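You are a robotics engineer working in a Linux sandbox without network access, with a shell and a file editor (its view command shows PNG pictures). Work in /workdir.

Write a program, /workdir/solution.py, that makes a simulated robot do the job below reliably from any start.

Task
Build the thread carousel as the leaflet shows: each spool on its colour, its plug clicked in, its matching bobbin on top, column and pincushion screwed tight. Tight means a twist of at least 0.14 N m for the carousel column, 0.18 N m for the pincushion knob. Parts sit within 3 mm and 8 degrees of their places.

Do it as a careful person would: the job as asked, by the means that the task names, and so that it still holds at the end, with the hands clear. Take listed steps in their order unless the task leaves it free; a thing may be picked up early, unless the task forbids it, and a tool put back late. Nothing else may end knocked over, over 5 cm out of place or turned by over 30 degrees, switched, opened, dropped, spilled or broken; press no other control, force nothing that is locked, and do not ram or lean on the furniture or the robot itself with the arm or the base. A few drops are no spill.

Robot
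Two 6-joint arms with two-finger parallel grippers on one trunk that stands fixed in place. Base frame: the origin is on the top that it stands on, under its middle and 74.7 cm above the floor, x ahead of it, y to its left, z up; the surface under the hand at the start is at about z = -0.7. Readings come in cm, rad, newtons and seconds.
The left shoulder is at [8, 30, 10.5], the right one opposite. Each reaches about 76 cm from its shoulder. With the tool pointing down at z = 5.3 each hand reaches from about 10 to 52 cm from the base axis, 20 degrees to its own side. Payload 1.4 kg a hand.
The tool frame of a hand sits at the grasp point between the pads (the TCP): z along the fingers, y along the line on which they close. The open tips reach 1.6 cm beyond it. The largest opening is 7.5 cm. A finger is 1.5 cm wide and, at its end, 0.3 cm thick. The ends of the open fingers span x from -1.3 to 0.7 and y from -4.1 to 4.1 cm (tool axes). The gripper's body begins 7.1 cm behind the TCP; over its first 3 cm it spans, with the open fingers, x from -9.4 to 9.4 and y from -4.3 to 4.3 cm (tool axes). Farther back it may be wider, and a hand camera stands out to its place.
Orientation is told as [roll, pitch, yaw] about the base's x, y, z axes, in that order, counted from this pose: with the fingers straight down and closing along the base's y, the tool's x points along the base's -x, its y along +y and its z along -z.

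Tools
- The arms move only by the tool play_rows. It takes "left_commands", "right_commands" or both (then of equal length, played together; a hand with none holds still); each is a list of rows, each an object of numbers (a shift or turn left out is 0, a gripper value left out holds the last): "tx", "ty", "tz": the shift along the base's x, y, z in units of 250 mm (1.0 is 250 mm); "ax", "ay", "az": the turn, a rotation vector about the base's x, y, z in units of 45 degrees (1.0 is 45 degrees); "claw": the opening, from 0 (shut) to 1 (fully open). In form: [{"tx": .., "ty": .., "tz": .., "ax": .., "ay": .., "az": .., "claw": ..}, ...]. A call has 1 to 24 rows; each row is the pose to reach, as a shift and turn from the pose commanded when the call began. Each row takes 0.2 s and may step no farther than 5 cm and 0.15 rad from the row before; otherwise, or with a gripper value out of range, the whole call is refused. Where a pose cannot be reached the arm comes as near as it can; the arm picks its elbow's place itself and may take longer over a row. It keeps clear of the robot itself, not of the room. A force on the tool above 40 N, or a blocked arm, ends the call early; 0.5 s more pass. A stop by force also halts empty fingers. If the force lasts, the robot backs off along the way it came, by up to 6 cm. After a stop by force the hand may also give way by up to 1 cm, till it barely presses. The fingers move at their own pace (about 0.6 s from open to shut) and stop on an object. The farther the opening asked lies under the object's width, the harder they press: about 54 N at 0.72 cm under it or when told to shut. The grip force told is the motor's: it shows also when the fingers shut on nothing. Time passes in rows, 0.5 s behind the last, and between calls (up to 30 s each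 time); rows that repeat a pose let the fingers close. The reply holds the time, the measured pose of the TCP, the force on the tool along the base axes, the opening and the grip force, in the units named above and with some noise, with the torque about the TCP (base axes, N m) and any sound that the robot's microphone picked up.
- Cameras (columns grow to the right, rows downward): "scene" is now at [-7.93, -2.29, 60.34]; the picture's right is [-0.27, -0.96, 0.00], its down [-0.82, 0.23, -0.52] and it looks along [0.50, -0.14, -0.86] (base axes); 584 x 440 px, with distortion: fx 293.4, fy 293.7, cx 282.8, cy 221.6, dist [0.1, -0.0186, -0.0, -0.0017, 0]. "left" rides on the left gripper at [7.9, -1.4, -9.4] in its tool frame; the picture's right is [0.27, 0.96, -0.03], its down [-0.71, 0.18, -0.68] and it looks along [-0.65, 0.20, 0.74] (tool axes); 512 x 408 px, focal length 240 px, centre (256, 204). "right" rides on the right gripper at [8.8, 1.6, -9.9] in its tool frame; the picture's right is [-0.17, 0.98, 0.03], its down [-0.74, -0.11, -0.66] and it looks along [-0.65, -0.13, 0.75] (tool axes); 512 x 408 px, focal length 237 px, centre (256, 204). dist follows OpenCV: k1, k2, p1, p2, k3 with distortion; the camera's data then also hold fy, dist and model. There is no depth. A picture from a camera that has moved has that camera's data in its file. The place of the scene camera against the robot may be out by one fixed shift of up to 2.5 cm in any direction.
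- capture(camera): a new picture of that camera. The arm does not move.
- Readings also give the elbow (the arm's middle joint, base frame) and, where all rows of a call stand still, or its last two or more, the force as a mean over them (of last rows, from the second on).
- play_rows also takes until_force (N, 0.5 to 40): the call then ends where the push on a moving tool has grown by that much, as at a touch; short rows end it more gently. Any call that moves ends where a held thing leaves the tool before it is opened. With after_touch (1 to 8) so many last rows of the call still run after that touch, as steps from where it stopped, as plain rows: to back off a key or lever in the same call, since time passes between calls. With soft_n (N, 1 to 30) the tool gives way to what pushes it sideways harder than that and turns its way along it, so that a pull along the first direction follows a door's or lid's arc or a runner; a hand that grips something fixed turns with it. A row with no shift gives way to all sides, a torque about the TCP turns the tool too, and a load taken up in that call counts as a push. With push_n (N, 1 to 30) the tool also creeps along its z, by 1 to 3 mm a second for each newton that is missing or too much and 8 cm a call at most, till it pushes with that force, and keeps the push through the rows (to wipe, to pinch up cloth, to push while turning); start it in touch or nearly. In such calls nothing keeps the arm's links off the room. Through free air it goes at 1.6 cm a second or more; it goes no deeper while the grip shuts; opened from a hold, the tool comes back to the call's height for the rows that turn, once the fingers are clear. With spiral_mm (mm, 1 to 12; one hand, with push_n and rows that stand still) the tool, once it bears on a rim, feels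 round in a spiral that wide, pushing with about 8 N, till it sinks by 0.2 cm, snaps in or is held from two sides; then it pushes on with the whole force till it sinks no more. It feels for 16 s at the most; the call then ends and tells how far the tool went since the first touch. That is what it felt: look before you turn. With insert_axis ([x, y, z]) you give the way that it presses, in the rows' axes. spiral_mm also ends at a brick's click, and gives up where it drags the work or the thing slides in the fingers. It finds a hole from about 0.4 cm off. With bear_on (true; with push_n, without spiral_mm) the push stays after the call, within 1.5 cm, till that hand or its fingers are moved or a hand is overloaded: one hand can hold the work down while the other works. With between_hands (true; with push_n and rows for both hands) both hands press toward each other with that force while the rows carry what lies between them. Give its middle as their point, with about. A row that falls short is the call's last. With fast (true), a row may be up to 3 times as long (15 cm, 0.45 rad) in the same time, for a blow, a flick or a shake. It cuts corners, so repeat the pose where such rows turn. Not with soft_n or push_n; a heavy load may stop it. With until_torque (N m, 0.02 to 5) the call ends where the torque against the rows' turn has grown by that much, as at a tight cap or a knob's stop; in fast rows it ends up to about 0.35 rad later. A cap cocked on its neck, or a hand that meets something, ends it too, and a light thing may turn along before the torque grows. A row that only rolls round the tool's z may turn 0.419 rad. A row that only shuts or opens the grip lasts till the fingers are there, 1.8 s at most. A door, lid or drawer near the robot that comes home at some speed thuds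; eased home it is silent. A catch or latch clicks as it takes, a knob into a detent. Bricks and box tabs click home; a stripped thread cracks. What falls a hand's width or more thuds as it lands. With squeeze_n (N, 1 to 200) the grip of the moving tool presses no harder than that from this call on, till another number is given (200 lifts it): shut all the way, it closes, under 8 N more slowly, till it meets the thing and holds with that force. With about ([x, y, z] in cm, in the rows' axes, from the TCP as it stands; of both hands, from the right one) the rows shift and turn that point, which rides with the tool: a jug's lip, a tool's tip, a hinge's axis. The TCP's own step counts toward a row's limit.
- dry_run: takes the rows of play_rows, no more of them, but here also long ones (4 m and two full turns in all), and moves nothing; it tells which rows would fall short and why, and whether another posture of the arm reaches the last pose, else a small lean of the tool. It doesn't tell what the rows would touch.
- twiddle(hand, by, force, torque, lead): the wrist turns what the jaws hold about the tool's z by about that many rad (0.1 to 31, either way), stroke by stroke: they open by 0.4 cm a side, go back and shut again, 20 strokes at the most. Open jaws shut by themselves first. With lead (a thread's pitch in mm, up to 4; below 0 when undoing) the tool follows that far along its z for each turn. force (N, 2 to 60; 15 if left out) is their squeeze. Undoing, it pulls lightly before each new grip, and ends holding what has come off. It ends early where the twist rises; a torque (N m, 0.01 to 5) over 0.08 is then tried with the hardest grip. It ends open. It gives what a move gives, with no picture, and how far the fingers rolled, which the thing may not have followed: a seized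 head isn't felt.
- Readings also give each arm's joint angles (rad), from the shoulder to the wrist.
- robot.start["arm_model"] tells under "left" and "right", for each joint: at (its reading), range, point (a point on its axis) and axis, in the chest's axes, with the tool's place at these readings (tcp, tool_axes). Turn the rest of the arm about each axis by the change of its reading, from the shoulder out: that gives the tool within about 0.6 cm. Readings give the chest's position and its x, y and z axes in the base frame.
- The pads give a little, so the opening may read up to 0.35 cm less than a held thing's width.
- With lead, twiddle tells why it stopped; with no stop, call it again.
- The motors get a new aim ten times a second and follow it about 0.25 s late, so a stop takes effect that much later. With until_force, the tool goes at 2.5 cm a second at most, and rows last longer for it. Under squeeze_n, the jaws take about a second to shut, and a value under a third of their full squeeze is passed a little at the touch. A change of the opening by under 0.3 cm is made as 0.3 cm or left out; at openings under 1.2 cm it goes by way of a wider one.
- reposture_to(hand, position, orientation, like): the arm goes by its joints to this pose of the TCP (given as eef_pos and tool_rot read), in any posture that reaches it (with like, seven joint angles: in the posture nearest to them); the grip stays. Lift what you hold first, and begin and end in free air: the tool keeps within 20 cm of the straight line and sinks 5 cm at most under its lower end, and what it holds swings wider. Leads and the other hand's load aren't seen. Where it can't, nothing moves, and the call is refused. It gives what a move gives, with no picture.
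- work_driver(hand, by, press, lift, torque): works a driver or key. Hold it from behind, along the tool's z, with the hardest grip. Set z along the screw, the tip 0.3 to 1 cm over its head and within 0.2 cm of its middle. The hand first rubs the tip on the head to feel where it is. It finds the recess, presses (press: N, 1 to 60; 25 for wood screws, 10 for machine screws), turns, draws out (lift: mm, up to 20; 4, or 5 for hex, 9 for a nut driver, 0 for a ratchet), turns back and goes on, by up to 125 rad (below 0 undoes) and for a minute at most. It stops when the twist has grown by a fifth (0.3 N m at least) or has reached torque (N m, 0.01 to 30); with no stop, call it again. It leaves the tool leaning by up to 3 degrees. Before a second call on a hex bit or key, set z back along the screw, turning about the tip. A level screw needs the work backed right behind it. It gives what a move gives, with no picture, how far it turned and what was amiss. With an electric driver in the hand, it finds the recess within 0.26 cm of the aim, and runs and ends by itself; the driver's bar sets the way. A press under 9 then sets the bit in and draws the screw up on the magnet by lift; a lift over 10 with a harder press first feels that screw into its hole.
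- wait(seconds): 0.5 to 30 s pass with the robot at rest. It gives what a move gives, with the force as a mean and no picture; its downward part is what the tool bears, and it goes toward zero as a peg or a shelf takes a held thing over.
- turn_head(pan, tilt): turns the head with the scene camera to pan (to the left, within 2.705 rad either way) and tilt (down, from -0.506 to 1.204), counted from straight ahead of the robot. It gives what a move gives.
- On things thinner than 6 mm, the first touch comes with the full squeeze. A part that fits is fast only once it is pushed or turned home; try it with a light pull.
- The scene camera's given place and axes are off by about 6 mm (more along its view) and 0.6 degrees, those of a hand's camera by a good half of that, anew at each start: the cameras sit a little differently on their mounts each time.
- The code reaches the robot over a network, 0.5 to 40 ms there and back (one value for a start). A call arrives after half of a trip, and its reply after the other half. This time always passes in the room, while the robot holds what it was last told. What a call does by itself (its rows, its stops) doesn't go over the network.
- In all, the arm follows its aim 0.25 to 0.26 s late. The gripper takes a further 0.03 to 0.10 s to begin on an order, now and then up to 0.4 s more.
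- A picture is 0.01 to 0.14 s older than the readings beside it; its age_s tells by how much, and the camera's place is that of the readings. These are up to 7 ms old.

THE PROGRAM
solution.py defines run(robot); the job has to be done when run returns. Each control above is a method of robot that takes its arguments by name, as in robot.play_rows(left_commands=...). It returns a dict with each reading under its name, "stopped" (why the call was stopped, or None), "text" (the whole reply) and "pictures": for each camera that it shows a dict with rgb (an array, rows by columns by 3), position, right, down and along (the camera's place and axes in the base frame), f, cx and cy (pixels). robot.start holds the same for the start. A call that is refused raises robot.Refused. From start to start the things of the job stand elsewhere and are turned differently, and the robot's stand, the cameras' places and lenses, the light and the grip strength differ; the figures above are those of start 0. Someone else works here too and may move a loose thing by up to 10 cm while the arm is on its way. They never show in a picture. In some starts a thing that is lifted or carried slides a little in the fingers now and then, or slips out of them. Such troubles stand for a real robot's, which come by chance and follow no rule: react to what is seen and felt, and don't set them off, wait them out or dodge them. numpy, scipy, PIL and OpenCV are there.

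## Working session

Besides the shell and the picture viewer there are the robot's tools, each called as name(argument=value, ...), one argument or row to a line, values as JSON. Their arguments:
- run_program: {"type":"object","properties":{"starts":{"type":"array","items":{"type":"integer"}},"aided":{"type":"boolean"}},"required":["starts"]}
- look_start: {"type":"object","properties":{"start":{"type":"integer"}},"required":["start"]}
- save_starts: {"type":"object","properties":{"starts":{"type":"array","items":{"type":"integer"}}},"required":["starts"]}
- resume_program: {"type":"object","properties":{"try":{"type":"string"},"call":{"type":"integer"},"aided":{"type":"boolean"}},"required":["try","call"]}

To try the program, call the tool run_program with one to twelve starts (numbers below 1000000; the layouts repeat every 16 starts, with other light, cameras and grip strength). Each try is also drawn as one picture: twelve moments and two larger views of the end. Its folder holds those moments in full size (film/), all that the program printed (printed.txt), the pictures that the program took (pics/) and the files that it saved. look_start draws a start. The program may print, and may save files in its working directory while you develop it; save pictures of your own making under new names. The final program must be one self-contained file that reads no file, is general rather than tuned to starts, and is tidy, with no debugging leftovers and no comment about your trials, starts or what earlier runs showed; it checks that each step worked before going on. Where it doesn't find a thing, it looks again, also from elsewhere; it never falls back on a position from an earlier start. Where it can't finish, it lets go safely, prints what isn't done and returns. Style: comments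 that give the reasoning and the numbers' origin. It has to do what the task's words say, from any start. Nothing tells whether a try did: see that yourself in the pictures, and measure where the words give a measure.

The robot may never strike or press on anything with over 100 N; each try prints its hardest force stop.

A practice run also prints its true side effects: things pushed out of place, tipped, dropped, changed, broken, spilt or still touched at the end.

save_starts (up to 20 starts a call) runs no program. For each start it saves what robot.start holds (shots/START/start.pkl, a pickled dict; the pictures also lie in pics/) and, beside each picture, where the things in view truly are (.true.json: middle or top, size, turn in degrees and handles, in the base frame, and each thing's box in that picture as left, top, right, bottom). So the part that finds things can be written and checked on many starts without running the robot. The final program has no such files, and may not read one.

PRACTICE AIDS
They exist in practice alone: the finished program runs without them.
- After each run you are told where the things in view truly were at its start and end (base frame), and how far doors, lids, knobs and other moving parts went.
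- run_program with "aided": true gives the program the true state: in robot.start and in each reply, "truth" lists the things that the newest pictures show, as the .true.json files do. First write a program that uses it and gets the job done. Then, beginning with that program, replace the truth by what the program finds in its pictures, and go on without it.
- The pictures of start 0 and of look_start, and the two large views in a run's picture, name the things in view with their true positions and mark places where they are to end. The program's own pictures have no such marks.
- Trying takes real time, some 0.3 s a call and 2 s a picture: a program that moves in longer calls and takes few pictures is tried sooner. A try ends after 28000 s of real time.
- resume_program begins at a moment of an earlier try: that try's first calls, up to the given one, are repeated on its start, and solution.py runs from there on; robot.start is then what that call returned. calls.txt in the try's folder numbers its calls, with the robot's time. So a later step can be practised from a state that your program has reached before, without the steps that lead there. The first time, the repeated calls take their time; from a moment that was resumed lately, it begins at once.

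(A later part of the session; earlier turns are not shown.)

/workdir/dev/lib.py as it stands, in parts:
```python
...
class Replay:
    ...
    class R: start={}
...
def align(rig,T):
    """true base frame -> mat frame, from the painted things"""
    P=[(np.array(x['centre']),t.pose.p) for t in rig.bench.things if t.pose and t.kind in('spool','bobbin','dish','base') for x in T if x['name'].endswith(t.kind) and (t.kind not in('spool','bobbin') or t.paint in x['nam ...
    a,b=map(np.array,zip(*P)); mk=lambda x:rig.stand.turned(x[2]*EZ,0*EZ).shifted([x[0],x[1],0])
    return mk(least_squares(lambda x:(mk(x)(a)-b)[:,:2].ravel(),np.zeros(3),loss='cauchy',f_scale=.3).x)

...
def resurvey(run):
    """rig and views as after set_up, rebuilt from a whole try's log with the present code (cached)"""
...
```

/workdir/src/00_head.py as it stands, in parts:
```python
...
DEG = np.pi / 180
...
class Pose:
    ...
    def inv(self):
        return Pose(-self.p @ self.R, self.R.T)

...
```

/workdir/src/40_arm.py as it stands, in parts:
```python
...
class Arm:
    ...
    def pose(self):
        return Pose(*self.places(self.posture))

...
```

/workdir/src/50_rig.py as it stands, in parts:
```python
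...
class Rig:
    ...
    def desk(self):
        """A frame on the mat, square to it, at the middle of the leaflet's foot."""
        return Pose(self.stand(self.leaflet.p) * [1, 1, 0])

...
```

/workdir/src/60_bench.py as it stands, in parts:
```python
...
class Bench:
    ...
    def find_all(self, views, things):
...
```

```bash
cd /workdir && cat src/20_view.py | head -190
```

```text
# ---------------------------------------------------------------- pictures

FAR = 999.0


def sample(image, uv, mode=cv2.INTER_LINEAR):
    """An image's values at pixel places of any shape; zero outside it."""
    flat = uv.reshape(-1, uv.shape[-2] if uv.ndim > 1 else 1, 2).astype(np.float32)
    return cv2.remap(image, flat, None, mode).reshape(uv.shape[:-1] + image.shape[2:])


class View:
    """One picture with the camera's pose, and the fitting of known outlines to its edges."""

    def __init__(self, picture):
        self.picture, self.rgb = picture, np.asarray(picture['rgb'])
        self.f = picture['f']
        self.centre = np.array([picture['cx'], picture['cy']]) - 0.5  # counted from the first pixel's middle
        self.pose = Pose(picture['position'], Rotation.from_matrix(
            np.array([picture['right'], picture['down'], picture['along']]).T).as_matrix())
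        if 'dist' in picture:
            lens = np.array([[self.f, 0, self.centre[0]], [0, picture['fy'], self.centre[1]], [0, 0, 1]])
            plain = lens.copy()
            plain[1, 1] = self.f
            self.rgb = cv2.undistort(self.rgb, lens, np.asarray(picture['dist'], float), None, plain)
        self.image = cv2.GaussianBlur(self.rgb.astype(np.float32), (0, 0), 0.7)
        self.sight = self.frame()  # how far each pixel sees before something is in the way
        self.arm, self.posture, self.anchored = None, None, False  # anchored: its pose comes from the mat's lines
        self.open_mat, self.colour = None, None
        # Edges as doubled-angle vectors: an outline scores where edges run along it, and clutter cancels.
        # Their length saturates at about 2 % contrast a pixel, so that a part in shadow counts in full.
        gy, gx = np.gradient(self.image, axis=(0, 1))
        field = np.dstack([(gx * gx - gy * gy).mean(2), 2 * (gx * gy).mean(2)])
        faint = 0.8 + 0.016 * cv2.blur(self.image.mean(2), (5, 5))
        self.edges = field / (norm(field) + faint ** 2)[..., None]
        self.blurred = {0: self.edges}

    def frame(self):
        return np.pad(np.full(np.subtract(self.rgb.shape[:2], 6), FAR, np.float32), 3)

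    def project(self, points):
        local = (np.asarray(points) - self.pose.p) @ self.pose.R
        return self.centre + self.f * local[..., :2] / np.maximum(local[..., 2:], 0.05)

    def rays(self, uv):
        """Directions through pixels, in the camera's own axes."""
        return np.concatenate([(uv - self.centre) / self.f, np.ones(uv.shape[:-1] + (1,))], -1)

    def on_plane(self, uv, height):
        d = self.rays(uv) @ self.pose.R.T
        return self.pose.p + d * (height - self.pose.p[2]) / np.minimum(d[..., 2:], -1e-3)

    def grain(self, point):
        """The size of a pixel at a point, in cm."""
        return max((point - self.pose.p) @ self.pose.axis, 1.0) / self.f

    def shows(self, points):
        depth = (points - self.pose.p) @ self.pose.axis
        return (depth > 1) & (depth < sample(self.sight, self.project(points), cv2.INTER_NEAREST))

    def patch(self, points, grow=2):
        """The pixels that the hull of some points covers."""
        mask = np.zeros(self.sight.shape, np.uint8)
        depth = (points - self.pose.p) @ self.pose.axis - 1
        front = depth > 0
        if front.any():
            share = (depth[front, None] / (depth[front, None] - depth[~front]))[..., None]
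            cuts = points[front, None] * (1 - share) + points[~front] * share  # where the hull passes the lens
            uv = self.project(np.vstack([points[front], cuts.reshape(-1, 3)]))
            hull = cv2.convexHull(np.round(uv).astype(np.int32))
            cv2.fillConvexPoly(mask, hull, 1)
            cv2.polylines(mask, [hull], True, 1, 2 * grow + 1)
        return mask > 0

    def screen(self, points):
        """Notes that a body with these corners hides what is behind its middle."""
        mask = self.patch(points, 1)
        self.sight[mask] = np.minimum(self.sight[mask], (points.mean(0) - self.pose.p) @ self.pose.axis + 0.5)

    def past(self, solids):
        """The same picture, less what some solids hide."""
        view = copy.copy(self)
        view.sight = self.sight.copy()
        for solid in solids:
            view.screen(solid.corners())
        return view

    def past_load(self):
        arm = self.arm
        return self.past(arm.held.shape.solids(self.pose @ arm.camera.inv @ arm.grip) if arm.held else ())

    def trace(self, shape, pose):
        """A shape's outline: its points in space and in the picture, and the picture's normals to it."""
        points, tangents = shape.outline(pose.inv(self.pose.p), self.grain(pose.p))
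        points, tangents = pose(points), tangents @ pose.R.T
        uv = self.project(points)
        along = unit(self.project(points + 0.01 * tangents) - uv)
        return points, uv, along[:, ::-1] * [1, -1]

    def share(self, shape, pose):
        """How much of a shape's outline is in sight."""
        if unit(pose.p - self.pose.p) @ self.pose.axis < 0.2:
            return 0
        points = self.trace(shape, pose)[0]
        return self.shows(points).mean() if len(points) else 0

    def scores(self, shape, pose, shifts=np.zeros((1, 3)), blur=0):
        """How well the outline lies on edges at each shift of the pose: near 0 by chance, 1 at best."""
        points, _, n = self.trace(shape, pose)
        if len(points) < 8:
            return np.zeros(len(shifts))
        if len(shifts) > 1:
            every = len(points) // 120 + 1
            points, n = points[::every], n[::every]
        if blur not in self.blurred:
            self.blurred[blur] = cv2.GaussianBlur(self.edges, (0, 0), blur)
        points = points + shifts[:, None]
        found, seen = sample(self.blurred[blur], self.project(points)), self.shows(points)
        agree = found[..., 0] * (n[:, 0] ** 2 - n[:, 1] ** 2) + found[..., 1] * 2 * n[:, 0] * n[:, 1]
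        return (agree * seen).sum(1) / np.maximum(seen.sum(1), shape.least_seen * len(points))

    def search(self, shape, poses, shifts, blur=0):
        """Each pose at its best shift with its score, the best first."""
        results = []
        for pose in poses:
            scores = self.scores(shape, pose, shifts, blur)
            results.append((scores.max(), pose.shifted(shifts[scores.argmax()])))
        return sorted(results, key=lambda result: -result[0])

    def colours(self, grey):
        """Each pixel's colour against the grey ones, as a complex number: its angle is the hue, its size the saturation."""
        colour = np.log(self.image + 6) @ np.exp(2j * np.pi / 3 * np.arange(3)).astype(np.complex64)
        return colour - complex(np.median(colour.real[grey]), np.median(colour.imag[grey]))

    def nearest_edges(self, uv, normals, reach):
        """How far along each normal the most likely edge lies (pixels), and how much it counts."""
        t = np.arange(-reach - 1, reach + 1.1, 0.5)
        profile = sample(self.image, uv[:, None] + t[:, None] * normals[:, None])
        slope = np.sqrt(((profile[:, 2:] - profile[:, :-2]) ** 2).mean(2))
        before, here, after, t = slope[:, :-2], slope[:, 1:-1], slope[:, 2:], t[2:-2]
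        faint = 1.2 + 0.025 * profile.mean((1, 2))[:, None]
        worth = (here >= before) * (here > after) * here ** 2 / (here ** 2 + faint ** 2)
        pick = np.arange(len(uv)), (worth * here ** 0.3 * np.exp(-0.5 * (t / (0.7 * reach)) ** 2)).argmax(1)
        bend = np.minimum(before[pick] - 2 * here[pick] + after[pick], -1e-6)
        offset = t[pick[1]] + np.clip(0.25 * (before[pick] - after[pick]) / bend, -0.25, 0.25)
        return offset, worth[pick]


def fit(views, shape, pose, spread, prior=None, axes=np.eye(3), reaches=(3, 2, 1.5, 1.5)):
    """Moves a pose until the shape's outline lies on the edges of the views.

    spread says how far the pose may be from the prior: three shifts (cm) and three turns (rad), in the given axes.
    """
    prior = prior or pose
    stiff = np.diag(1 / np.square(np.maximum(spread, 1e-4)))
    for reach in reaches:
        H = stiff.copy()
        g = stiff @ np.r_[(prior.p - pose.p) @ axes, turn_of(prior.R @ pose.R.T) @ axes]
        for view in views:
            points, uv, normals = view.trace(shape, pose)
            if len(points) < 8:
                continue
            offset, worth = view.nearest_edges(uv, normals, reach)
            # Cauchy weights; neighbouring points share their errors, so each counts as good to a pixel only.
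            weight = view.shows(points) * worth / (1 + (offset / (0.35 * reach)) ** 2)
            local = (points - view.pose.p) @ view.pose.R
            depth = np.maximum(local[:, 2:], 0.05)
            pull = np.c_[normals, -(normals * local[:, :2] / depth).sum(1)] * view.f / depth @ view.pose.R.T
            J = np.c_[pull @ axes, np.cross(points - pose.p, pull) @ axes]
            H += J.T @ (J * weight[:, None])
            g += J.T @ (weight * offset)
        step = np.linalg.solve(H, g)
        pose = Pose(pose.p + axes @ step[:3], turn(axes @ step[3:]) @ pose.R)
    return pose


# The mat is ruled in 5 cm squares. Its lines give a hand camera's true pose to about 0.2 mm and 0.1 degrees,
# which the arm's readings cannot. So the world frame is the mat's: axes along the lines, z = 0 on its face.
CELL = 5.0


def strokes_of(rgb):
    """The faint straight dark lines of a picture, as pairs of pixel places."""
    grey = np.log(rgb.astype(np.float32).mean(2) + 5)
    fine = cv2.GaussianBlur(grey, (0, 0), 1.3)
    box = np.ones((9, 9), np.uint8)
    calm = (cv2.dilate(fine, box) - cv2.erode(fine, box) < 0.22) & (fine > np.percentile(fine, 70) - 0.75)
    gy, gx = np.gradient(fine - cv2.GaussianBlur(grey, (0, 0), 4))
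    (gxy, gxx), gyy = np.gradient(gx), np.gradient(gy, axis=0)
```

```bash
cd /workdir && cat dev/s dev/n; cat dev/lib.py | head -120
```

```text
#!/usr/bin/env python3
"""only the unusual notes of runs"""
import sys,re,glob
for r in sys.argv[1:]:
  for d in sorted(glob.glob(f'/workdir/runs/{r}*')):
    print('==',d.split('/')[-1]); slot=''; al=0
    for l in open(d+'/notes.txt'):
        l=re.sub(r' +',' ',l.strip()).replace('[ ','[').replace(' ]',']').replace('np.float64','').replace('array',''); m=re.match(r'\[(\d+) (\d+)s\] (.*)',l)
        if not m: print(l[:160]); continue
        n,t,b=m.groups(); w=b.split(); f=[float(x) for x in re.findall(r'-?\d+\.?\d*(?:e-?\d+)?',b)]; k=w[0]; show=False
        if k=='CHECKPOINT': slot=' '.join(w[2:])
        elif k=='plan': show=not f or f[0]>4 or 'inf' in b
        elif k=='grip': show=f[0]<.4 or max(map(abs,f[5:8]))>4
        elif k=='align': show=f[0]!=0 and f[0]!=al or len(f)>9 and max(map(abs,f[7:10]))>.22; al=f[0]
        elif k=='lower': show=f[3]>f[4]+.1 and not f[0] or max(abs(f[1]),abs(f[2]))>.4
        elif k=='height': show=f[0]<.45
        elif k=='follow': show=f[0]<.42 or max(map(abs,f[1:3]))>.4 or f[4]>12 or 'False' in b
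        elif k=='carousel': show=f[0]<.55 or 'False' in b and max(map(abs,f[1:4]))>.4
        elif k=='sighted': show=f[0]<.4
        elif k=='at': show=max(map(abs,f))>.3
        elif k=='push': show=f[0]>25
        elif k=='reply': show="'snap'" not in b and 'torque grew' not in b and 'dry_run' not in b
        elif k in('gap','press','stroke','turned'): pass
        elif k=='tighten': show=f[0]>.55
        elif k=='UNSETTLED': show=max(map(abs,f))>.3
        else: show=True
        if show: print(n,re.sub(r'(\.\d\d)\d+',r'\1',re.sub(r'\b0\.','.',b))[:130], '@'+slot if k in('align','lower','carousel','UNSETTLED','at','reply') else '')
#!/bin/bash
# notes of a run, compact:  n RUN [grep -v pattern]
d=$(ls -d /workdir/runs/$1* | tail -1); grep -v -E "${2:-^$}" $d/notes.txt | sed 's/  */ /g; s/\[ /[/g; s/ \]/]/g; s/\b0\././g' | cut -c1-${W:-170}
import glob,pickle,json,time,sys,os
for _f in sorted(glob.glob('/workdir/src/*.py')): exec(compile(open(_f).read(),_f,'exec'))
np.set_printoptions(precision=2,suppress=True,linewidth=200)
def rpy(a): return Rotation.from_euler('xyz', a).as_matrix() @ DOWN
def crop(v,P,half,items=(),size=240,label='',g=.75):
    u,w=v.project(np.array(P,float)); h=half/v.grain(np.array(P,float)); k=-size/2/h; M=np.array([[k,0,size/2-k*u],[0,k,size/2-k*w]])
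    im=cv2.warpAffine(v.rgb[...,::-1],M,(size,size),flags=cv2.INTER_CUBIC); im=(255*(im/255.)**g).astype(np.uint8)
    for it in items:
        for q in v.trace(it[0],it[1])[1]:
            x,y=np.round(M@np.r_[q,1]).astype(int)
            if 0<=x<size and 0<=y<size: im[y,x]=it[2] if len(it)>2 else (0,0,255)
    cv2.putText(im,str(label),(3,12),0,.42,(0,255,255),1); return im
def sheet(ims,c=8,o='/workdir/tmp/m.png'):
    ims=list(ims); c=min(c,len(ims))
    while len(ims)%c: ims.append(ims[0]*0)
    cv2.imwrite(o,np.vstack([np.hstack(ims[i:i+c]) for i in range(0,len(ims),c)]))
def last(k=-1): return sorted(glob.glob('/workdir/runs/*'),key=lambda s:int(os.path.basename(s).split('_')[0]))[k]
def load(run):
    f=open((run if os.path.isdir(str(run)) else glob.glob(f'/workdir/runs/{int(run):03d}_*')[0])+'/log.pkl','rb'); start=pickle.load(f); calls=[]
    while True:
        try: calls.append(pickle.load(f))
        except Exception: return start,calls
class Fake:
    """kinematic stand-in: moves as told, returns the start pictures"""
    class Refused(Exception): pass
    def __init__(s,n):
        s.start=pickle.load(open(f'/workdir/shots/{n}/start.pkl','rb')); s.state={k:v for k,v in s.start.items() if k!='pictures'}; s.state['stopped']=None
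    def capture(s,camera): return {'pictures':{camera:s.start['pictures'][camera]}}
    def turn_head(s,**k): return s.state
    def dry_run(s,**k): return {}
    def play_rows(s,**k):
        for side in ('left','right'):
            if side+'_commands' in k:
                r=k[side+'_commands'][-1]; s.state['clock']+=.5+.2*len(k[side+'_commands'])
                s.state[side+'_eef_pos']=np.array(s.state[side+'_eef_pos'])+25*np.array([r['tx'],r['ty'],r['tz']])
                R=turn(np.array([r['ax'],r['ay'],r['az']])*45*DEG)@rpy(s.state[side+'_tool_rot'])
                s.state[side+'_tool_rot']=Rotation.from_matrix(R@DOWN).as_euler('xyz')
        return s.state
class End(BaseException): pass
class Replay:
    class Refused(Exception): pass
    def __init__(s,run,upto=None): s.start,s.calls=load(run); s.n=0; s.upto=upto or len(s.calls); s.truth=s.start.get('truth')
    def __getattr__(s,name):
        def call(**kw):
            if s.n>=s.upto: raise End('end')
            n,k,r=s.calls[s.n]
            if n!=name: raise End(f'diverged at {s.n}: {n} vs {name}')
            s.n+=1
            if isinstance(r,str): raise s.Refused(r)
            if r.get('truth'): s.truth=r['truth']
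            return r
        return call
def shots(run):
    """(index, camera, picture, state, truth) of each capture"""
    start,calls=load(run); st=dict(start); out=[]
    for i,(n,k,r) in enumerate(calls):
        if isinstance(r,str) or n=='dry_run': continue
        if n=='capture': out.append((i+1,k['camera'],r['pictures'][k['camera']],dict(st),r.get('truth')))
        else: st.update(r)
    return start,out
def note(*a): print(*a)
def surveyed(run):
    """rig and views as after set_up, from a survey run's out.pkl, and the truth in the mat frame (roughly)"""
    V,P,A=pickle.load(open(run+'/out.pkl','rb')); rp=Replay(run); r=Rig(rp); r.stand=Pose(*P[0])@Pose((-6*('009_' in run),0,0)); r.leaflet=Pose(*P[1])
    for a,x in zip(r.arms,A): a.mount=Pose(x[0],x[1]); a.offsets=x[2]; a.camera=Pose(x[3],x[4])
    lf=r.stand@r.leaflet; r.find_stand(); r.leaflet=r.stand.inv@lf
    views=[]
    for side,pic,p,R,sight in V:
        v=View(pic); v.pose=Pose(p,R); v.sight=sight; v.arm=r.arms[side=='right']; v.anchored=True; v.posture=v.arm.postures([v.pose@v.arm.camera.inv])[0]; views.append(v)
    T={}
    for t in rp.start['truth']+[t for n,k,x in rp.calls if n=='capture' for t in x['truth']]: T[(t['name'],*np.round(np.array(t['centre'])/1.5))]=t
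    return r,views,list(T.values())
def with_rec():
    import __main__; exec(open('/workdir/dev/rec.py').read(), vars(__main__))
def aims(run, aim0=None):
    """per play_rows: side, aim pose, reply"""
    start,calls=load(run); aim=aim0 or {s:Pose(start[s+'_eef_pos'],rpy(start[s+'_tool_rot'])) for s in ('left','right')}; out=[]
    for i,(n,k,r) in enumerate(calls):
        if n!='play_rows' or isinstance(r,str): continue
        for s in aim:
            if s+'_commands' in k:
                w=k[s+'_commands'][-1]
                aim[s]=Pose(aim[s].p+25*np.array([w['tx'],w['ty'],w['tz']]),turn(np.array([w['ax'],w['ay'],w['az']])*45*DEG)@aim[s].R)
                if r['stopped']: aim[s]=Pose(r[s+'_eef_pos'],rpy(r[s+'_tool_rot']))
                out.append((i+1,s,aim[s],r))
    return out
def layout(n):
    """a rig in its own base frame with the bench filled from the saved truth"""
    rig=Rig(Fake(n)); T={}
    for f in glob.glob(f'/workdir/shots/{n}/**/*.true.json',recursive=True):
        J=json.load(open(f)); J=J if isinstance(J,list) else J['things']
        for t in J: T[(t['name'],*t['centre'])]=t
    T=list(T.values()); lf=[t for t in T if t['name']=='leaflet']
    yaw=(lf[0]['yaw']+90)*DEG if lf else 0
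    rig.stand=Pose(0*EZ,turn(-yaw*EZ))
    for a in rig.arms: a.mount=rig.stand
    c=np.array(lf[0]['centre'] if lf else (80,0,0.))*[1,1,0]
    rig.leaflet=Pose(c-7.4*heading(np.array(yaw))+.45*EZ,turn(yaw*EZ)@turn(30*DEG*EY)); rng=np.random.default_rng(n)
    for t in T:
        for th in rig.bench.things:
            if th.pose is None and t['name'].endswith(th.kind) and (th.kind not in('spool','bobbin') or th.paint in t['name']):
                p=th.resting(next(iter(th.tilts)),1)[0]; y={'base':t['yaw']-90,'block':t['yaw']}.get(th.kind,rng.uniform(0,360))
                th.pose=rig.stand@p.turned(y*DEG*EZ,p.p).shifted(np.array(t['centre'])*[1,1,0]); break
    return rig

def seen(run, only=None):
    """{n: view} of a run, each with .rig as it was then, and .truth"""
    d=run if os.path.isdir(str(run)) else glob.glob(f'/workdir/runs/{int(run):03d}_*')[0]
    G=dict(globals()); src=open('/workdir/dev/rec.py').read(); exec('RIG=[None]\n'+src[src.index('def _pp'):],G)
    st,calls=load(d); f=open(d+'/views.pkl','rb'); out={}
    class R: start={}
    while True:
        try: n,side,pose,anch,q,D=pickle.load(f)
        except EOFError: return out
        if only and n not in only: continue
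        r=calls[n-1][2]; v=View(r['pictures'][side]); v.rig=G['restore'](R,D); v.arm=v.rig.arms[side=='right']; v.pose,v.anchored,v.posture,v.truth,v.n=Pose(*pose),anch,q,r.get('truth'),n
        v.arm.screen(v); out[n]=v

def align(rig,T):
    """true base frame -> mat frame, from the painted things"""
```

```bash
cd /workdir && cat dev/rec.py dev/build.sh dev/ed.py; sed -n 120,200p dev/lib.py
```

```text
# ---- dev only
import pickle, time, traceback, sys
np.set_printoptions(precision=2, suppress=True, linewidth=220)
class Recorder:
    def __init__(s, robot):
        s.robot, s.start, s.Refused, s.n = robot, robot.start, robot.Refused, 0
        s.f = open('log.pkl', 'wb'); pickle.dump(dict(robot.start), s.f); s.truth = robot.start.get('truth'); s.t=0
        s.known = set(robot.start) | {'text', 'pictures', 'stopped', 'truth', 'taken'}
    def __getattr__(s, name):
        def call(**kw):
            t=time.time()
            try: r = getattr(s.robot, name)(**kw)
            except s.Refused as e:
                pickle.dump((name, kw, str(e)), s.f); s.f.flush(); s.n += 1
                note('REFUSED', name, str(e)[:200]); raise
            finally: s.t+=time.time()-t
            s.n += 1
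            pickle.dump((name, kw, dict(r)), s.f); s.f.flush()
            if r.get('truth'): s.truth = r['truth']
            ex = {k: v for k, v in r.items() if k not in s.known and 'joints allow' not in k and 'mean force' not in k}
            if name == 'dry_run': ex = {k: v for k, v in ex.items() if 'short' in k}
            if ex or r.get('stopped'): note('   reply', name, r.get('stopped'), str(ex)[:300])
            return r
        return call
NOTES = None; REC = None; RIG = [None]
def note(*a):
    t = RIG[0].state['clock'] if RIG[0] else 0
    print(f'[{REC.n if REC else 0} {t:.0f}s]', *[round(float(x), 3) if isinstance(x, (float, np.floating)) else x for x in a], file=NOTES or sys.stdout, flush=True)
_init = Rig.__init__
def _i(self, robot): self.state = dict(robot.start); RIG[0] = self; _init(self, robot)
Rig.__init__ = _i
_run = globals().get('run')
def run(robot):
    global NOTES, REC
    NOTES = open('notes.txt', 'w'); REC = Recorder(robot); t = time.time()
    try: globals().get('experiment', _run)(REC)
    except Exception: note(traceback.format_exc()); print(traceback.format_exc()[-150:])
    _flush(); print(f'real {time.time()-t:.0f} in calls {REC.t:.0f} cpu {time.process_time():.0f} calls {REC.n}')
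def tr(name, k=None):
    T = [t for t in REC.truth or [] if t['name'].endswith(name)]
    if len(T) > 1: T = [t for t in T if t['centre'][2] > 3]
    return [(t['centre'], t['yaw'], t['tilt']) for t in T]
SHOW = []
_look = Arm.look
def _l(self):
    v = _look(self); _flush(); SHOW.append((v, REC.n)); return v
def _flush():
    while SHOW:
        v, n = SHOW.pop(); rig = RIG[0]; a = v.arm
        with open('views.pkl', 'ab') as f: pickle.dump((n, a.side, _pp(v.pose), v.anchored, v.posture, dump(rig)), f)
        im = cv2.resize((255 * (v.rgb[..., ::-1] / 255) ** .75).astype(np.uint8), None, fx=2, fy=2, interpolation=cv2.INTER_CUBIC)
        items = [(t.shape, t.pose, (0, 0, 255)) for t in rig.bench.things if t.pose] + ([(a.held.shape, v.pose @ a.camera.inv @ a.grip, (255, 0, 255))] if a.held else [])
        for shape, pose, c in items:
            if unit(pose.p - v.pose.p) @ v.pose.axis > .2:
                P, uv, _ = v.trace(shape, pose)
                for x, y in np.round(uv[v.shows(P)] * 2 + .5).astype(int) if len(P) else (): im[y, x] = c
        cv2.imwrite(f'v{n:04d}.jpg', im, [cv2.IMWRITE_JPEG_QUALITY, 92, cv2.IMWRITE_JPEG_SAMPLING_FACTOR, cv2.IMWRITE_JPEG_SAMPLING_FACTOR_444])
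_call = Rig.call
def _c(self, name, **k): _flush(); return _call(self, name, **k)
Arm.look = _l; Rig.call = _c
def _pp(x): return None if x is None else (x.p, x.R)
def _up(x): return None if x is None else Pose(*x)
def dump(rig):
    return dict(stand=_pp(rig.stand), leaflet=_pp(rig.leaflet), state={k: v for k, v in rig.state.items() if k not in ('pictures', 'truth')},
        arms=[dict(aim=_pp(a.aim), mount=_pp(a.mount), residue=_pp(a.residue), camera=_pp(a.camera), grip=_pp(a.grip), offsets=a.offsets, 
                   chain=vars(a.chain), records=[(q, _pp(h)) for q, h in a.records], held=a.held and rig.bench.things.index(a.held)) for a in rig.arms],
        things=[{k: (('P', _pp(v)) if isinstance(v, Pose) else v) for k, v in vars(t).items() if k not in ('shape', 'tilts', 'drawn')} for t in rig.bench.things],
        extra=getattr(rig, 'extra', None))
def checkpoint(rig, label='', slots=None):
    if slots: rig.extra = [s.paint for s in slots[1:5]], [(s.thing and rig.bench.things.index(s.thing), s.done) for s in slots]
    n = REC.n + globals().get('CK', {}).get('n', 0)
    pickle.dump(dict(dump(rig), n=n), open(f'ck{n:04d}.pkl', 'wb')); note('CHECKPOINT', n, label)
def restore(robot, D=None):
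    D = D or CK; rig = Rig.__new__(Rig); RIG[0] = rig
    rig.robot, rig.state, rig.sounds, rig.stand, rig.leaflet = robot, {**D['state'], **{k: v for k, v in robot.start.items() if k != 'arm_model'}}, [], _up(D['stand']), _up(D['leaflet'])
    rig.bench = Bench(rig); rig.arms = []; rig.extra = D['extra']
    for t, d in zip(rig.bench.things, D['things']):
        for k, v in d.items(): setattr(t, k, _up(v[1]) if isinstance(v, tuple) and v[:1] == ('P',) else v)
    for side, d in zip(('left', 'right'), D['arms']):
        a = Arm.__new__(Arm); a.rig, a.side, a.inward, a.shapes = rig, side, 1 if side == 'right' else -1, {}
        a.chain = Chain.__new__(Chain); vars(a.chain).update(d['chain'])
        for k in ('aim', 'mount', 'residue', 'camera', 'grip'): setattr(a, k, _up(d[k]))
        a.planned = a.grip; a.offsets, a.sure, a.records = d['offsets'], False, [(q, _up(h)) for q, h in d['records']]
        a.held = None if d['held'] is None else rig.bench.things[d['held']]; rig.arms.append(a)
    rig.chance = np.random.default_rng(0)
    for t in rig.bench.fitted:
        if rig.bench.base.pose: rig.bench.seat(t, t.seat)
    return rig

def err(arm):
    """true less believed place of the held thing, against the base"""
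    T = REC and REC.truth or []; rig = arm.rig; b = [t for t in T if t['name'] == 'carousel base']; p = (arm.pose @ arm.grip).p - rig.bench.base.pose.p - 2.2 * EZ
    E = [rig.stand.R @ np.subtract(t['centre'], b[0]['centre']) - p for t in T if b and t['name'].endswith(arm.held.kind)]
    return ('err', min(E, key=norm))[1] if E else ''
def resume(robot, upto=99):
    rig = restore(robot); slots = leaflet_steps(rig.extra[0])
    for s, (k, d) in zip(slots, rig.extra[1]): s.thing, s.done = k and rig.bench.things[k], d
    build(rig, slots[:upto])
    for a in rig.arms: a.park()
#!/bin/bash
# build.sh final | [experiment.py] [checkpoint.pkl]
cd /workdir
if [ "$1" = final ]; then python3 dev/strip.py; else cat src/*.py dev/rec.py > solution.py
for f in "$@"; do case $f in *.pkl) python3 -c "import base64,sys;print('import base64\nCK=pickle.loads(base64.b64decode(%r))'%base64.b64encode(open('$f','rb').read()))" >> solution.py;; *) cat $f >> solution.py;; esac; done; fi
python3 -m py_compile solution.py && wc -l solution.py
def sub(p,*pairs):
    import glob; p=glob.glob('/workdir/src/'+p+'*')[0] if p[0].isdigit() else p
    s=open(p).read()
    for a,b in zip(pairs[::2],pairs[1::2]):
        assert s.count(a)==1,(p,a,s.count(a))
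        s=s.replace(a,b)
    open(p,'w').write(s)
    """true base frame -> mat frame, from the painted things"""
    P=[(np.array(x['centre']),t.pose.p) for t in rig.bench.things if t.pose and t.kind in('spool','bobbin','dish','base') for x in T if x['name'].endswith(t.kind) and (t.kind not in('spool','bobbin') or t.paint in x['name'])]
    a,b=map(np.array,zip(*P)); mk=lambda x:rig.stand.turned(x[2]*EZ,0*EZ).shifted([x[0],x[1],0])
    return mk(least_squares(lambda x:(mk(x)(a)-b)[:,:2].ravel(),np.zeros(3),loss='cauchy',f_scale=.3).x)

def ck(run, n):
    """the rig of a checkpoint, on a kinematic stand-in"""
    d=run if os.path.isdir(str(run)) else '/workdir/runs/'+run
    G=dict(globals()); src=open('/workdir/dev/rec.py').read(); exec('RIG=[None]\n'+src[src.index('def _pp'):],G)
    D=pickle.load(open(f'{d}/ck{n:04d}.pkl','rb')); fk=Fake(0); fk.state={**D['state'],'stopped':None}; fk.start={**fk.start,**D['state']}
    rig=G['restore'](fk,D); slots=leaflet_steps(rig.extra[0])
    for s,(k,dn) in zip(slots,rig.extra[1]): s.thing,s.done=k and rig.bench.things[k],dn
    return rig,slots

def resurvey(run):
    """rig and views as after set_up, rebuilt from a whole try's log with the present code (cached)"""
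    d=run if os.path.isdir(run) else '/workdir/runs/'+run; st,S=shots(d); f=open(d+'/views.pkl','rb'); rough=[]
    first=int(open(d+'/notes.txt').read().split('CHECKPOINT ')[1].split()[0])
    V=[v for v in seen(d,range(min(first,70)+1)).values() if not v.arm.records]; rig=V[-1].rig; rp=Replay(d,1); r0=Rig(rp)
    for a,b in zip(rig.arms,r0.arms): a.home=b.home
    for v in V: v.arm=rig.arms[v.arm.side=='right']
    rig.survey=lambda:V; rig.find_leaflet=lambda:None
    for a in rig.arms: a.travel=lambda *x:None
    views=rig.set_up(); T={}
    for t in [t for v in V for t in v.truth or []]: T[(t['name'],*np.round(np.array(t['centre'])/1.5))]=t
    for v,o in zip(views,V): v.n=o.n
    return rig,views,list(T.values())
```

```bash
cd /workdir && for s in 72 73 74 75 76 77 78 79; do dev/s 031_start$s | grep -v -E '^(File|~|try:|build|inspect|view =|score,|if view|return|flat|$)' | cut -c1-120 | head -30; done
```

```text
== 031_start72
257 UNSETTLED [-.02 .12 -.48] @blue spool
270 plan plug 6.26 right 1.46 .78 93.73 -.15 [8.09 -10.53 .94] 
283 SLID plug .67 .67 [-.09 -.04 -.08] [-.06 .46 2.06] 1.68 
290 plan plug 4.23 right 1.48 2.75 -55.0 .0 None 
296 follow plug .41 [.02 -.01 -.] .61 True 
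299 UNSETTLED [-.1 .36 .45] @red plug
299 at grasp [-.34 .38 .32] @red plug
309 UNSETTLED [-.1 -.17 -.36] @red plug
330 push 27 .45 [2.2, 1.1, 24.7] [-.18 -.03 -.67] ['snap'] 
371 align 0 [-.05 .16 3.04] [-.02 .09 1.] [-.05 .18 -.38] @yellow plug
373 align 0 [.02 -.12 -.12] [-. .02 1.] [-.05 .26 -.33] @yellow plug
375 align 0 [.05 -.04 -.06] [-.01 .02 1.] [-.05 .28 -.39] @yellow plug
398 plan plug 4.04 right 1.86 2.17 60.0 .0 None 
403 follow plug .39 [.03 -. .] .64 True 
429 push 27 .43 [-2.4, -2.1, 22.9] [-.4 -.08 -.66] [] 
430 push 32 .43 [-2.9, -1.3, 26.7] [-.48 -.13 -.91] [] 
431 push 37 .43 [-.4, .3, 32.1] [-.63 -.17 -1.29] ['snap'] 
472 align 0 [-.46 -.24 2.74] [.01 .02 1.] [-.11 -. -.28] @blue plug
475 align 0 [.13 .03 .05] [-.02 -. 1.] [-.09 .03 -.3] @blue plug
477 align 0 [-.04 -. -.09] [.01 -. 1.] [-.16 .07 -.26] @blue plug
606 lower 0 [.29 .18 1.44] .85 [-.2, -.9, 4.4] @blue bobbin
607 lower .25 [.41 .3 1.45] .85 [3.3, 2.1, 6.5] @blue bobbin
673 lower 0 [.14 .05 1.07] .9 [.7, 1.1, 3.4] @knob
678 lower 0 [.09 -.02 1.07] .9 [3.2, 1.6, 3.9] @knob
681 align -.16 [.21 .13 .02] [-.01 -.01 1.] @knob
== 031_start73
293 align 0 [-.06 .08 .01] [.05 -.01 1.] [.1 . -.25] @red plug
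315 plan plug 4.22 left 1.54 .42 80.0 .0 [15.38 -6.45 .94] 
356 align 0 [-.03 .2 -.12] [.05 . 1.] [.06 .04 -.23] @yellow plug
494 height blue plug .43 .61 
640 lower 0 [.16 .29 1.46] 1.0 [2.8, 3.3, 2.7] @dish
647 UNSETTLED [-.13 .07 -.33] @dish
807 Traceback (most recent call last): 
ValueError: cannot reshape  of size 0 into shape (0,2)
== 031_start74
245 SLID blue spool .56 .79 [.17 .01 .12] [-.33 .67 .12] 3.15 
257 plan plug 4.06 right 1.34 .57 110.0 .0 [29.68 -33.67 .94] 
291 align 0 [.44 -.57 2.53] [-.03 .01 1.] [-.14 .04 -.28] @red plug
293 align 0 [-.06 -.05 .02] [-. . 1.] [-.15 -.03 -.27] @red plug
359 plan plug 4.26 right .84 .70 -120.0 .0 [8.79 15.21 .94] 
397 align 0 [.1 -.38 2.95] [-.02 .02 1.] [-.02 -.17 -.3] @green plug
399 align 0 [.02 .07 -.07] [-.01 -.01 1.] [-.05 -.12 -.28] @green plug
422 follow plug .89 [.1 .01 -.] 178.76 True 
422 plan plug 4.50 right .80 .55 110.0 .0 [24.23 -13.17 .94] 
597 SLID dish .52 .66 [.01 -.01 .05] [-.18 -6.09 .07] 5.7 
735 height yellow bobbin .0 .0 
741 height blue bobbin .0 -.0 
746 height knob .0 -.0 
== 031_start75
53 SEEK blue spool 1 .83 [64.32 -45.16 2.25] [-. -. 1.] None 
80 SEEK plug 7 .44 [75.09 9.64 .85] [-.32 -.94 -.1] None 
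240 plan blue spool 4.38 right 2.64 1.29 -40.0 .0 [13.02 3.19 2.25] 
243 follow blue spool .41 [.88 -.16 -.] .0 False 
247 follow blue spool .48 [.09 .29 -.] .00 False 
254 grip blue spool .56 .68 [.07 . .05] [.49 5.42 -.42] 3.13 
270 follow blue spool .78 [-.17 -.87 -.] .00 True 
301 follow plug .39 [.06 .02 -.] .54 True 
335 align 0 [.03 .15 2.66] [-.05 .01 1.] [-. .1 -.31] @red plug
337 align 0 [.04 .03 .08] [-.01 . 1.] [-.01 .11 -.23] @red plug
358 plan plug 4.03 right .79 .81 -100.0 .0 [41.23 -12.56 .94] 
389 align 0 [.26 -.05 2.25] [-.03 .04 1.] [-.06 .17 -.4] @yellow plug
391 align 0 [. -.08 .1] [-.01 -.01 1.] [-.06 .21 -.45] @yellow plug
414 plan plug 4.04 right 1.3 .72 -96.89 .03 [11.87 -5.74 .94] 
482 follow plug .24 [1.14 -.51 .] 96.60 True 
482 SETBACK the plug is not where it was 
496 SEEK plug 3 .49 [64.44 4.39 .85] [-.99 . -.1] [75.09 9.64 .85] 
499 follow plug .54 [-.89 .19 .] 2.08 True 
499 plan plug inf None 
499 SETBACK neither hand can carry the plug 
505 plan plug inf None 
505 SETBACK neither hand can carry the plug 
511 plan plug inf None 
511 SETBACK neither hand can carry the plug 
517 plan plug inf None 
517 SETBACK neither hand can carry the plug 
523 follow plug .58 [-1.52 . -.] .80 True 
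523 plan plug inf None 
523 SETBACK neither hand can carry the plug 
== 031_start76
311 plan plug 4.06 right .54 .86 -100.0 .0 [44.73 -42.05 .94] 
402 align 0 [.19 -.06 -.01] [-. . 1.] [.02 -.08 -.24] @green plug
556 lower 0 [.18 -.2 1.31] .85 [-3.0, 1.8, -.1] @green bobbin
663 lower 0 [.19 -.2 1.09] .9 [.4, .9, 1.2] @knob
673 lower 0 [.26 -.12 1.14] .9 [3.6, -4.0, 4.1] @knob
678 align -.16 [.13 -.16 .07] [. . 1.] @knob
829 Traceback (most recent call last): 
ValueError: cannot reshape  of size 0 into shape (0,2)
== 031_start77
62 reply play_rows stopped in row 1 (right hand): the held thing left the tool; the commanded pose is now the measured o
62 SETBACK the column slipped out of the fingers 
67 SEEK column 1 .71 [13.21 -13.61 1.53] [1. -.08 -.02] [15.19 -13.91 1.53] 
235 follow blue spool .07 [-.34 .85 .] .00 True 
235 SETBACK the blue spool is not where it was 
243 SEEK blue spool 1 .88 [20.91 27.59 2.25] [. -. 1.] [19.41 19.46 2.25] 
308 align 0 [-.16 .02 2.63] [-.03 .05 1.] [-.03 .12 -.47] @red plug
311 align 0 [.04 -.02 -.32] [.01 .01 1.] [-.07 .17 -.33] @red plug
313 align 0 [-. .03 -.16] [. -. 1.] [-.02 .15 -.39] @red plug
420 follow plug .40 [.03 .15 -.] .86 True 
429 align 0 [-.19 -.25 2.8] [-.01 -.02 1.] [-.07 -.07 -.25] @green plug
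431 align 0 [.15 .03 -.02] [-.01 -. 1.] [-.11 -.08 -.23] @green plug
433 align 0 [-.03 -.06 -.09] [-.01 -. 1.] [-.14 .01 -.26] @green plug
457 follow plug .70 [. .03 -.] 175.39 True 
457 plan plug 5.49 right 2.14 1.66 -71.77 -.3 [45.2 -32.74 .94] 
476 SETBACK the right arm finds no free way 
484 plan plug 4.81 right 1.58 1.03 -67.27 -.06 [21.34 -42.09 .94] 
521 SETBACK the right arm finds no free way 
527 plan plug 6.19 right 2.43 1.90 -57.19 -.13 [45.2 -32.74 .94] 
557 SETBACK the right arm finds no free way 
563 follow plug .71 [.03 .07 .] 172.75 True 
563 plan plug 8.13 right 4.14 1.44 121.54 .28 [20.82 -6.09 .94] 
613 SETBACK the right arm finds no free way 
619 plan plug 7.84 right 3.45 1.62 121.69 .28 [23.95 -15.05 .94] 
668 SETBACK the right arm finds no free way 
674 plan plug 7.98 right 3.33 1.93 110.43 .71 [21.34 -42.09 .94] 
705 SETBACK the right arm finds no free way 
711 plan plug 7.81 right 3.74 2.75 120.07 .74 [21.34 -42.09 .94] 
746 SETBACK the right arm finds no free way 
== 031_start78
71 lower 0 [-.03 .16 .95] .8 [2.1, -1.4, 1.8] @column
303 plan plug 4.13 right .53 .79 -100.0 .0 [40.75 -37.71 .94] 
432 align 0 [.01 -.51 2.92] [-.03 -.01 1.] [.02 .02 -.27] @blue plug
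434 align 0 [.11 .23 -.1] [-.01 -.02 1.] [-.09 -.06 -.25] @blue plug
436 align 0 [.11 -.02 .07] [-.02 -.01 1.] [-.04 -.02 -.32] @blue plug
438 align 0 [.1 -.06 .18] [. .01 1.] [-.07 -.01 -.23] @blue plug
479 follow yellow bobbin .13 [.55 -.8 -.] .0 True 
479 SETBACK the yellow bobbin is not where it was 
482 SEEK yellow bobbin 1 .94 [34.61 19.69 .58] [. . 1.] [29.51 16.21 .58] 
740 Traceback (most recent call last): 
ValueError: cannot reshape  of size 0 into shape (0,2)
== 031_start79
146 tighten .55 [.0, .18, .57] [-16. 6. -9. -14. 10. 71.] 
410 plan plug 4.12 left .51 .57 90.0 .0 [27.07 8.15 .94] 
596 UNSETTLED [-.07 -.01 -.48] @dish
622 lower 0 [.19 -.02 1.2] .9 [-.8, .7, 2.3] @knob
727 Traceback (most recent call last): 
ValueError: cannot reshape  of size 0 into shape (0,2)
```

```bash
cd /workdir && cat src/50_rig.py
```

```text
# ---------------------------------------------------------------- the robot on its mat

# The leaflet is an A3 card that leans back by 30 degrees; its frame is at the middle of its lower edge.
CARD = np.array([(0, -21, 0), (0, 21, 0), (0, 21, 29.7), (0, -21, 29.7)])
LEAFLET = Wire([chain(CARD[[0, 1, 2, 3, 0]], 1.0)], 0.8)
MAT_HALF, MAT_FRONT, MAT_BACK = 56, -59, 20  # the mat's edges from the leaflet's foot, less 3 cm
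# Spots round an arm's foot (bearing toward the other arm, reach) whose pictures overlap to cover all that it reaches.
SURVEY = ((-0.75, 32), (-0.35, 50), (0.1, 55), (0.55, 50), (0.05, 29), (0, 11), (1.35, 25), (0.75, 30))


class Rig:
    """The robot's two arms, where it stands on the mat, and what is around it."""

    def __init__(self, robot):
        self.robot, self.state, self.sounds = robot, dict(robot.start), []
        ruling = sum(ruling_of(View(robot.start['pictures'][side])) for side in ('left', 'right'))
        self.stand = Pose(0.5 * EZ, turn(-np.angle(ruling) / 4 * EZ))  # the robot's base frame on the mat
        self.arms = [Arm(self, 'left'), Arm(self, 'right')]
        self.bench = Bench(self)
        self.leaflet, self.chance = None, np.random.default_rng(0)

    def call(self, name, **arguments):
        try:
            reply = getattr(self.robot, name)(**arguments)
        except self.robot.Refused as refusal:
            raise Setback(f'the robot refused: {refusal}') from refusal
        self.state.update(reply)
        self.sounds += [str(reply[key]) for key in reply if 'sound' in key or 'heard' in key]
        return reply

    @property
    def clicked(self):
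        return any('snap' in sound or 'click' in sound for sound in self.sounds)

    @property
    def desk(self):
        """A frame on the mat, square to it, at the middle of the leaflet's foot."""
        return Pose(self.stand(self.leaflet.p) * [1, 1, 0])

    def fixtures(self):
        """The head camera's mast with its foot, and each arm's plate, first motor and shoulder."""
        solids = [Solid(self.stand, 5.2, 3), Solid.rod(self.stand.p, self.stand((-8, 0, 58)), 2.6)]
        for arm in self.arms:
            plate = self.stand @ Pose(arm.chain.foot - EZ)
            solids += [Solid(plate, 4.25, 11, 1), Solid(plate, 3.7, 7), Solid(Pose(arm.foot + 10 * EZ), 5.3, 4.5)]
        return solids

    def furniture(self):
        solids = self.fixtures()
        if self.leaflet:
            solids += [Solid(self.stand @ self.leaflet @ Pose((4, 0, 14)), 4.1, 21.1, 16),
                       Solid(self.desk.shifted(80 * EY), 200, 10, 200)]  # the wall, 10 cm or more left of the mat
        return solids

    def obstacles(self, but=()):
        solids, base = [Solid(Pose(-10 * EZ), 300, 300, 10)] + self.furniture() + self.bench.solids(but), self.bench.base
        if base.last and not base.pose:  # someone has moved it, by 10 cm at most
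            solids += [Solid(s.pose, s.half[0] + 10, s.half[1]) for t in [base] + self.bench.fitted for s in t.shape.solids(t.last)]
        return solids

    def on_mat(self, points):
        local = self.desk.inv(points)
        return (np.abs(local[..., 1]) < MAT_HALF) & (local[..., 0] > MAT_FRONT) & (local[..., 0] < MAT_BACK)

    def mat_spots(self):
        """Points 3 cm apart on the part of the mat that is before the robot and in its reach."""
        spots = self.stand(lattice(66, 3) + 69 * EX) * [1, 1, 0]
        reach = np.min([norm(spots - arm.foot) for arm in self.arms], 0)
        free = np.min([solid.distance(spots) for solid in self.furniture()], 0)
        behind = (self.desk.inv(spots)[:, 0] > 0) & (np.abs(self.desk.inv(spots)[:, 1]) < 21)
        return spots[self.on_mat(spots) & (reach < 62) & (free > 1.5) & ~behind]

    def find_leaflet(self):
        """Looks for the leaflet with the head camera: it is in the arms' way, and it tells where the wall is."""
        for pan, tilt in ((0, 0.8), (0.35, 0.8), (-0.35, 0.8), (0, 0.6)):
            self.call('turn_head', pan=pan, tilt=tilt)
            view = View(self.robot.capture(camera='scene')['pictures']['scene'])
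            guesses = [Pose((55, 0, 0.5), turn(yaw * DEG * EZ) @ self.stand.R.T @ turn(30 * DEG * EY))
                       for yaw in range(-12, 13, 2)]
            poses = [fit([view], LEAFLET, pose, [3, 3, 0.7, 0.02, 0.03, 0.1], reaches=(6, 4, 3, 2, 2))
                     for _, pose in view.search(LEAFLET, guesses, lattice(32, 0.7), blur=2)[:4]]
            pose = max(poses, key=lambda pose: view.scores(LEAFLET, pose)[0])
            if view.scores(LEAFLET, pose)[0] > 0.55:
                self.leaflet = pose
                return
        raise Setback('the leaflet is not to be seen')

    def refine_leaflet(self, views):
        """The head camera is good to 3 cm only, and parts stand that near the leaflet."""
        pose = self.stand @ self.leaflet
        for view in views:
            view.sight = np.minimum(view.frame(), view.arm.shape().sight(view))
        shifts = lattice(5, 0.3)
        foot = Pose((*pose.p[:2], 0.45), swing(EY, unit(pose.R[:, 1] * [1, 1, 0])) @ turn(30 * DEG * EY))
        guesses = [foot.turned(yaw * DEG * EZ, foot.p) for yaw in (-3, -1.5, 0, 1.5, 3)]
        scores = np.array([sum(view.scores(LEAFLET, guess, shifts, 2) for view in views) for guess in guesses])
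        k, j = np.unravel_index(scores.argmax(), scores.shape)
        pose = fit(views, LEAFLET, guesses[k].shifted(shifts[j]), [1, 1, 0.02, 0, 0, 0.03], reaches=(5, 3, 2))
        self.leaflet = self.stand.inv @ pose
        for view in views:
            view.arm.screen(view)

    def set_up(self):
        """Finds the cameras on their brackets, the leaflet, and the arms' errors. Gives pictures of the whole mat."""
        for arm in self.arms:
            arm.travel(arm.rest, WIDEST)
        self.find_leaflet()
        rough = self.survey()
        for arm in self.arms:
            arm.find_camera([view.picture for view in rough if view.arm is arm])
        self.calibrate([view for view in rough if view.anchored])
        views = [View(view.picture) for view in rough]
        for view, old in zip(views, rough):
            view.arm, view.posture, view.pose = old.arm, old.posture, Pose(*old.arm.places(old.posture)) @ old.arm.camera
            view.arm.anchor(view)
        self.refine_leaflet(views)
        return views

    def survey(self):
        """Pictures of the whole mat from some 30 cm up, each by the nearer hand."""
        views = []
        for arm in self.arms:
            arm.other.park()
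            for bearing, reach in SURVEY:
                spot = self.stand(arm.chain.foot + reach * heading(np.array(bearing * arm.inward)))
                view = arm.look_at(spot, 33) if self.on_mat(spot) else None
                views += [view] if view else []
        return views

    def calibrate(self, views):
        """Fits the robot's stand on the mat and each joint's offset to the camera poses that the grid gave."""
        hands = [view.pose @ view.arm.camera.inv for view in views]
        hubs = np.array([hand(-view.arm.chain.hand) for hand, view in zip(hands, views)])
        read = np.array([view.arm.chain.joints(view.posture)[3] for view in views])
        # The grid tells places only up to whole squares: take the stand at which all wrists agree on the squares' phase.
        stands = [self.stand.turned(yaw * EZ, self.stand.p) for yaw in np.arange(-8, 8, 0.2) * DEG]
        phases = np.array([np.exp(2j * np.pi / CELL * (hubs - stand(read))).sum(0) for stand in stands])
        best = np.abs(phases[:, :2]).sum(1).argmax()
        self.stand = stands[best].shifted(np.angle(phases[best]) * CELL / 2 / np.pi)
        for view, hand, squares in zip(views, hands, np.round((hubs - self.stand(read)) / CELL)):
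            view.arm.records.append((view.posture, hand.shifted(-squares * [CELL, CELL, 0])))
        for arm in self.arms:
            if len(arm.records) < 3:
                raise Setback(f'the {arm.side} camera does not make out the mat')
            arm.calibrate()
        self.find_stand()

    def find_stand(self):
        """In their home postures, the hands are where they are read to within 3 mm; that ties the base frame down."""
        def between(left, right):
            return Pose((left + right) / 2, swing(EY, unit((left - right) * [1, 1, 0])))

        truly = between(*(arm.places(arm.home)[0] for arm in self.arms))
        self.stand = truly @ between(*(arm.chain.tool(arm.home)[0] for arm in self.arms)).inv
```

```bash
cd /workdir && ls runs/031_start75 | head -30; ls runs/031_start75/film | head -3; ls runs | tail -12
```

```text
calls.txt
ck0080.pkl
ck0169.pkl
ck0194.pkl
ck0216.pkl
ck0240.pkl
ck0290.pkl
ck0354.pkl
ck0411.pkl
ck0477.pkl
ck0483.pkl
ck0500.pkl
ck0506.pkl
ck0512.pkl
ck0518.pkl
ck0524.pkl
ck0530.pkl
film
film.png
log.pkl
notes.txt
pics
printed.txt
solution.py
v0011.jpg
v0014.jpg
v0017.jpg
v0020.jpg
v0023.jpg
v0026.jpg
00_0s.png
01_37s.png
02_73s.png
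030_start20
030_start22
031_start64
031_start65
031_start72
031_start73
031_start74
031_start75
031_start76
031_start77
031_start78
031_start79
```

```bash
cd /workdir && cat > tmp/a.py <<'E'
exec(open('dev/lib.py').read())
rig,views,T=resurvey('031_start75')
rig.bench.find_all(views,rig.bench.things)
A=align(rig,T)
print('stand',rig.stand.p,np.arctan2(rig.stand.R[1,0],rig.stand.R[0,0])/DEG,'desk',rig.desk.p)
for t in T:
    if t['name'].endswith(('plug','spool','thimble')): print(t['name'],t['centre'],A(np.array(t['centre'])), rig.desk.inv(A(np.array(t['centre']))))
for t in rig.bench.things:
    if t.kind in('plug','spool'): print(t,t.pose and t.pose.p,getattr(t,'score',None))
E
python3 tmp/a.py
```

```text
stand [ 0.34 -1.21  0.78] -7.3967326749058016 desk [ 53.51 -16.48   0.  ]
red silk spool [8.5, 7.9, 1.6] [9.99 5.45 2.38] [-43.52  21.93   2.38]
yellow silk spool [40.3, -1.2, 1.6] [40.36 -7.63  2.38] [-13.14   8.85   2.38]
green silk spool [43.6, -12.6, 1.6] [ 42.18 -19.36   2.38] [-11.33  -2.88   2.38]
blue silk spool [67.8, -34.1, 1.6] [ 63.44 -43.77   2.38] [  9.93 -27.29   2.38]
quilting thimble [29.0, -30.6, 0.5] [ 25.41 -35.35   1.28] [-28.1  -18.87   1.28]
bobbin plug [26.2, -52.7, 0.2] [ 19.81 -56.91   0.98] [-33.7  -40.43   0.98]
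bobbin plug [39.4, -25.7, 0.2] [ 36.35 -31.82   0.98] [-17.16 -15.33   0.98]
bobbin plug [17.5, -27.5, 0.2] [ 14.4  -30.81   0.98] [-39.11 -14.32   0.98]
bobbin plug [46.7, -46.2, 0.2] [ 40.97 -53.08   0.98] [-12.54 -36.6    0.98]
red spool [10.    5.46  2.25] 0.8492693251394179
yellow spool [40.35 -7.61  2.25] 0.813494182078108
green spool [ 42.18 -19.41   2.25] 0.6830986888114907
blue spool None 0.45
plug [ 40.98 -53.1    0.85] 0.7310904141528389
plug [ 36.4  -31.84   0.85] 0.6982931766366401
plug [ 19.81 -56.92   0.85] 0.6240457223589744
plug [ 14.34 -30.76   0.85] 0.6059283291469985
```

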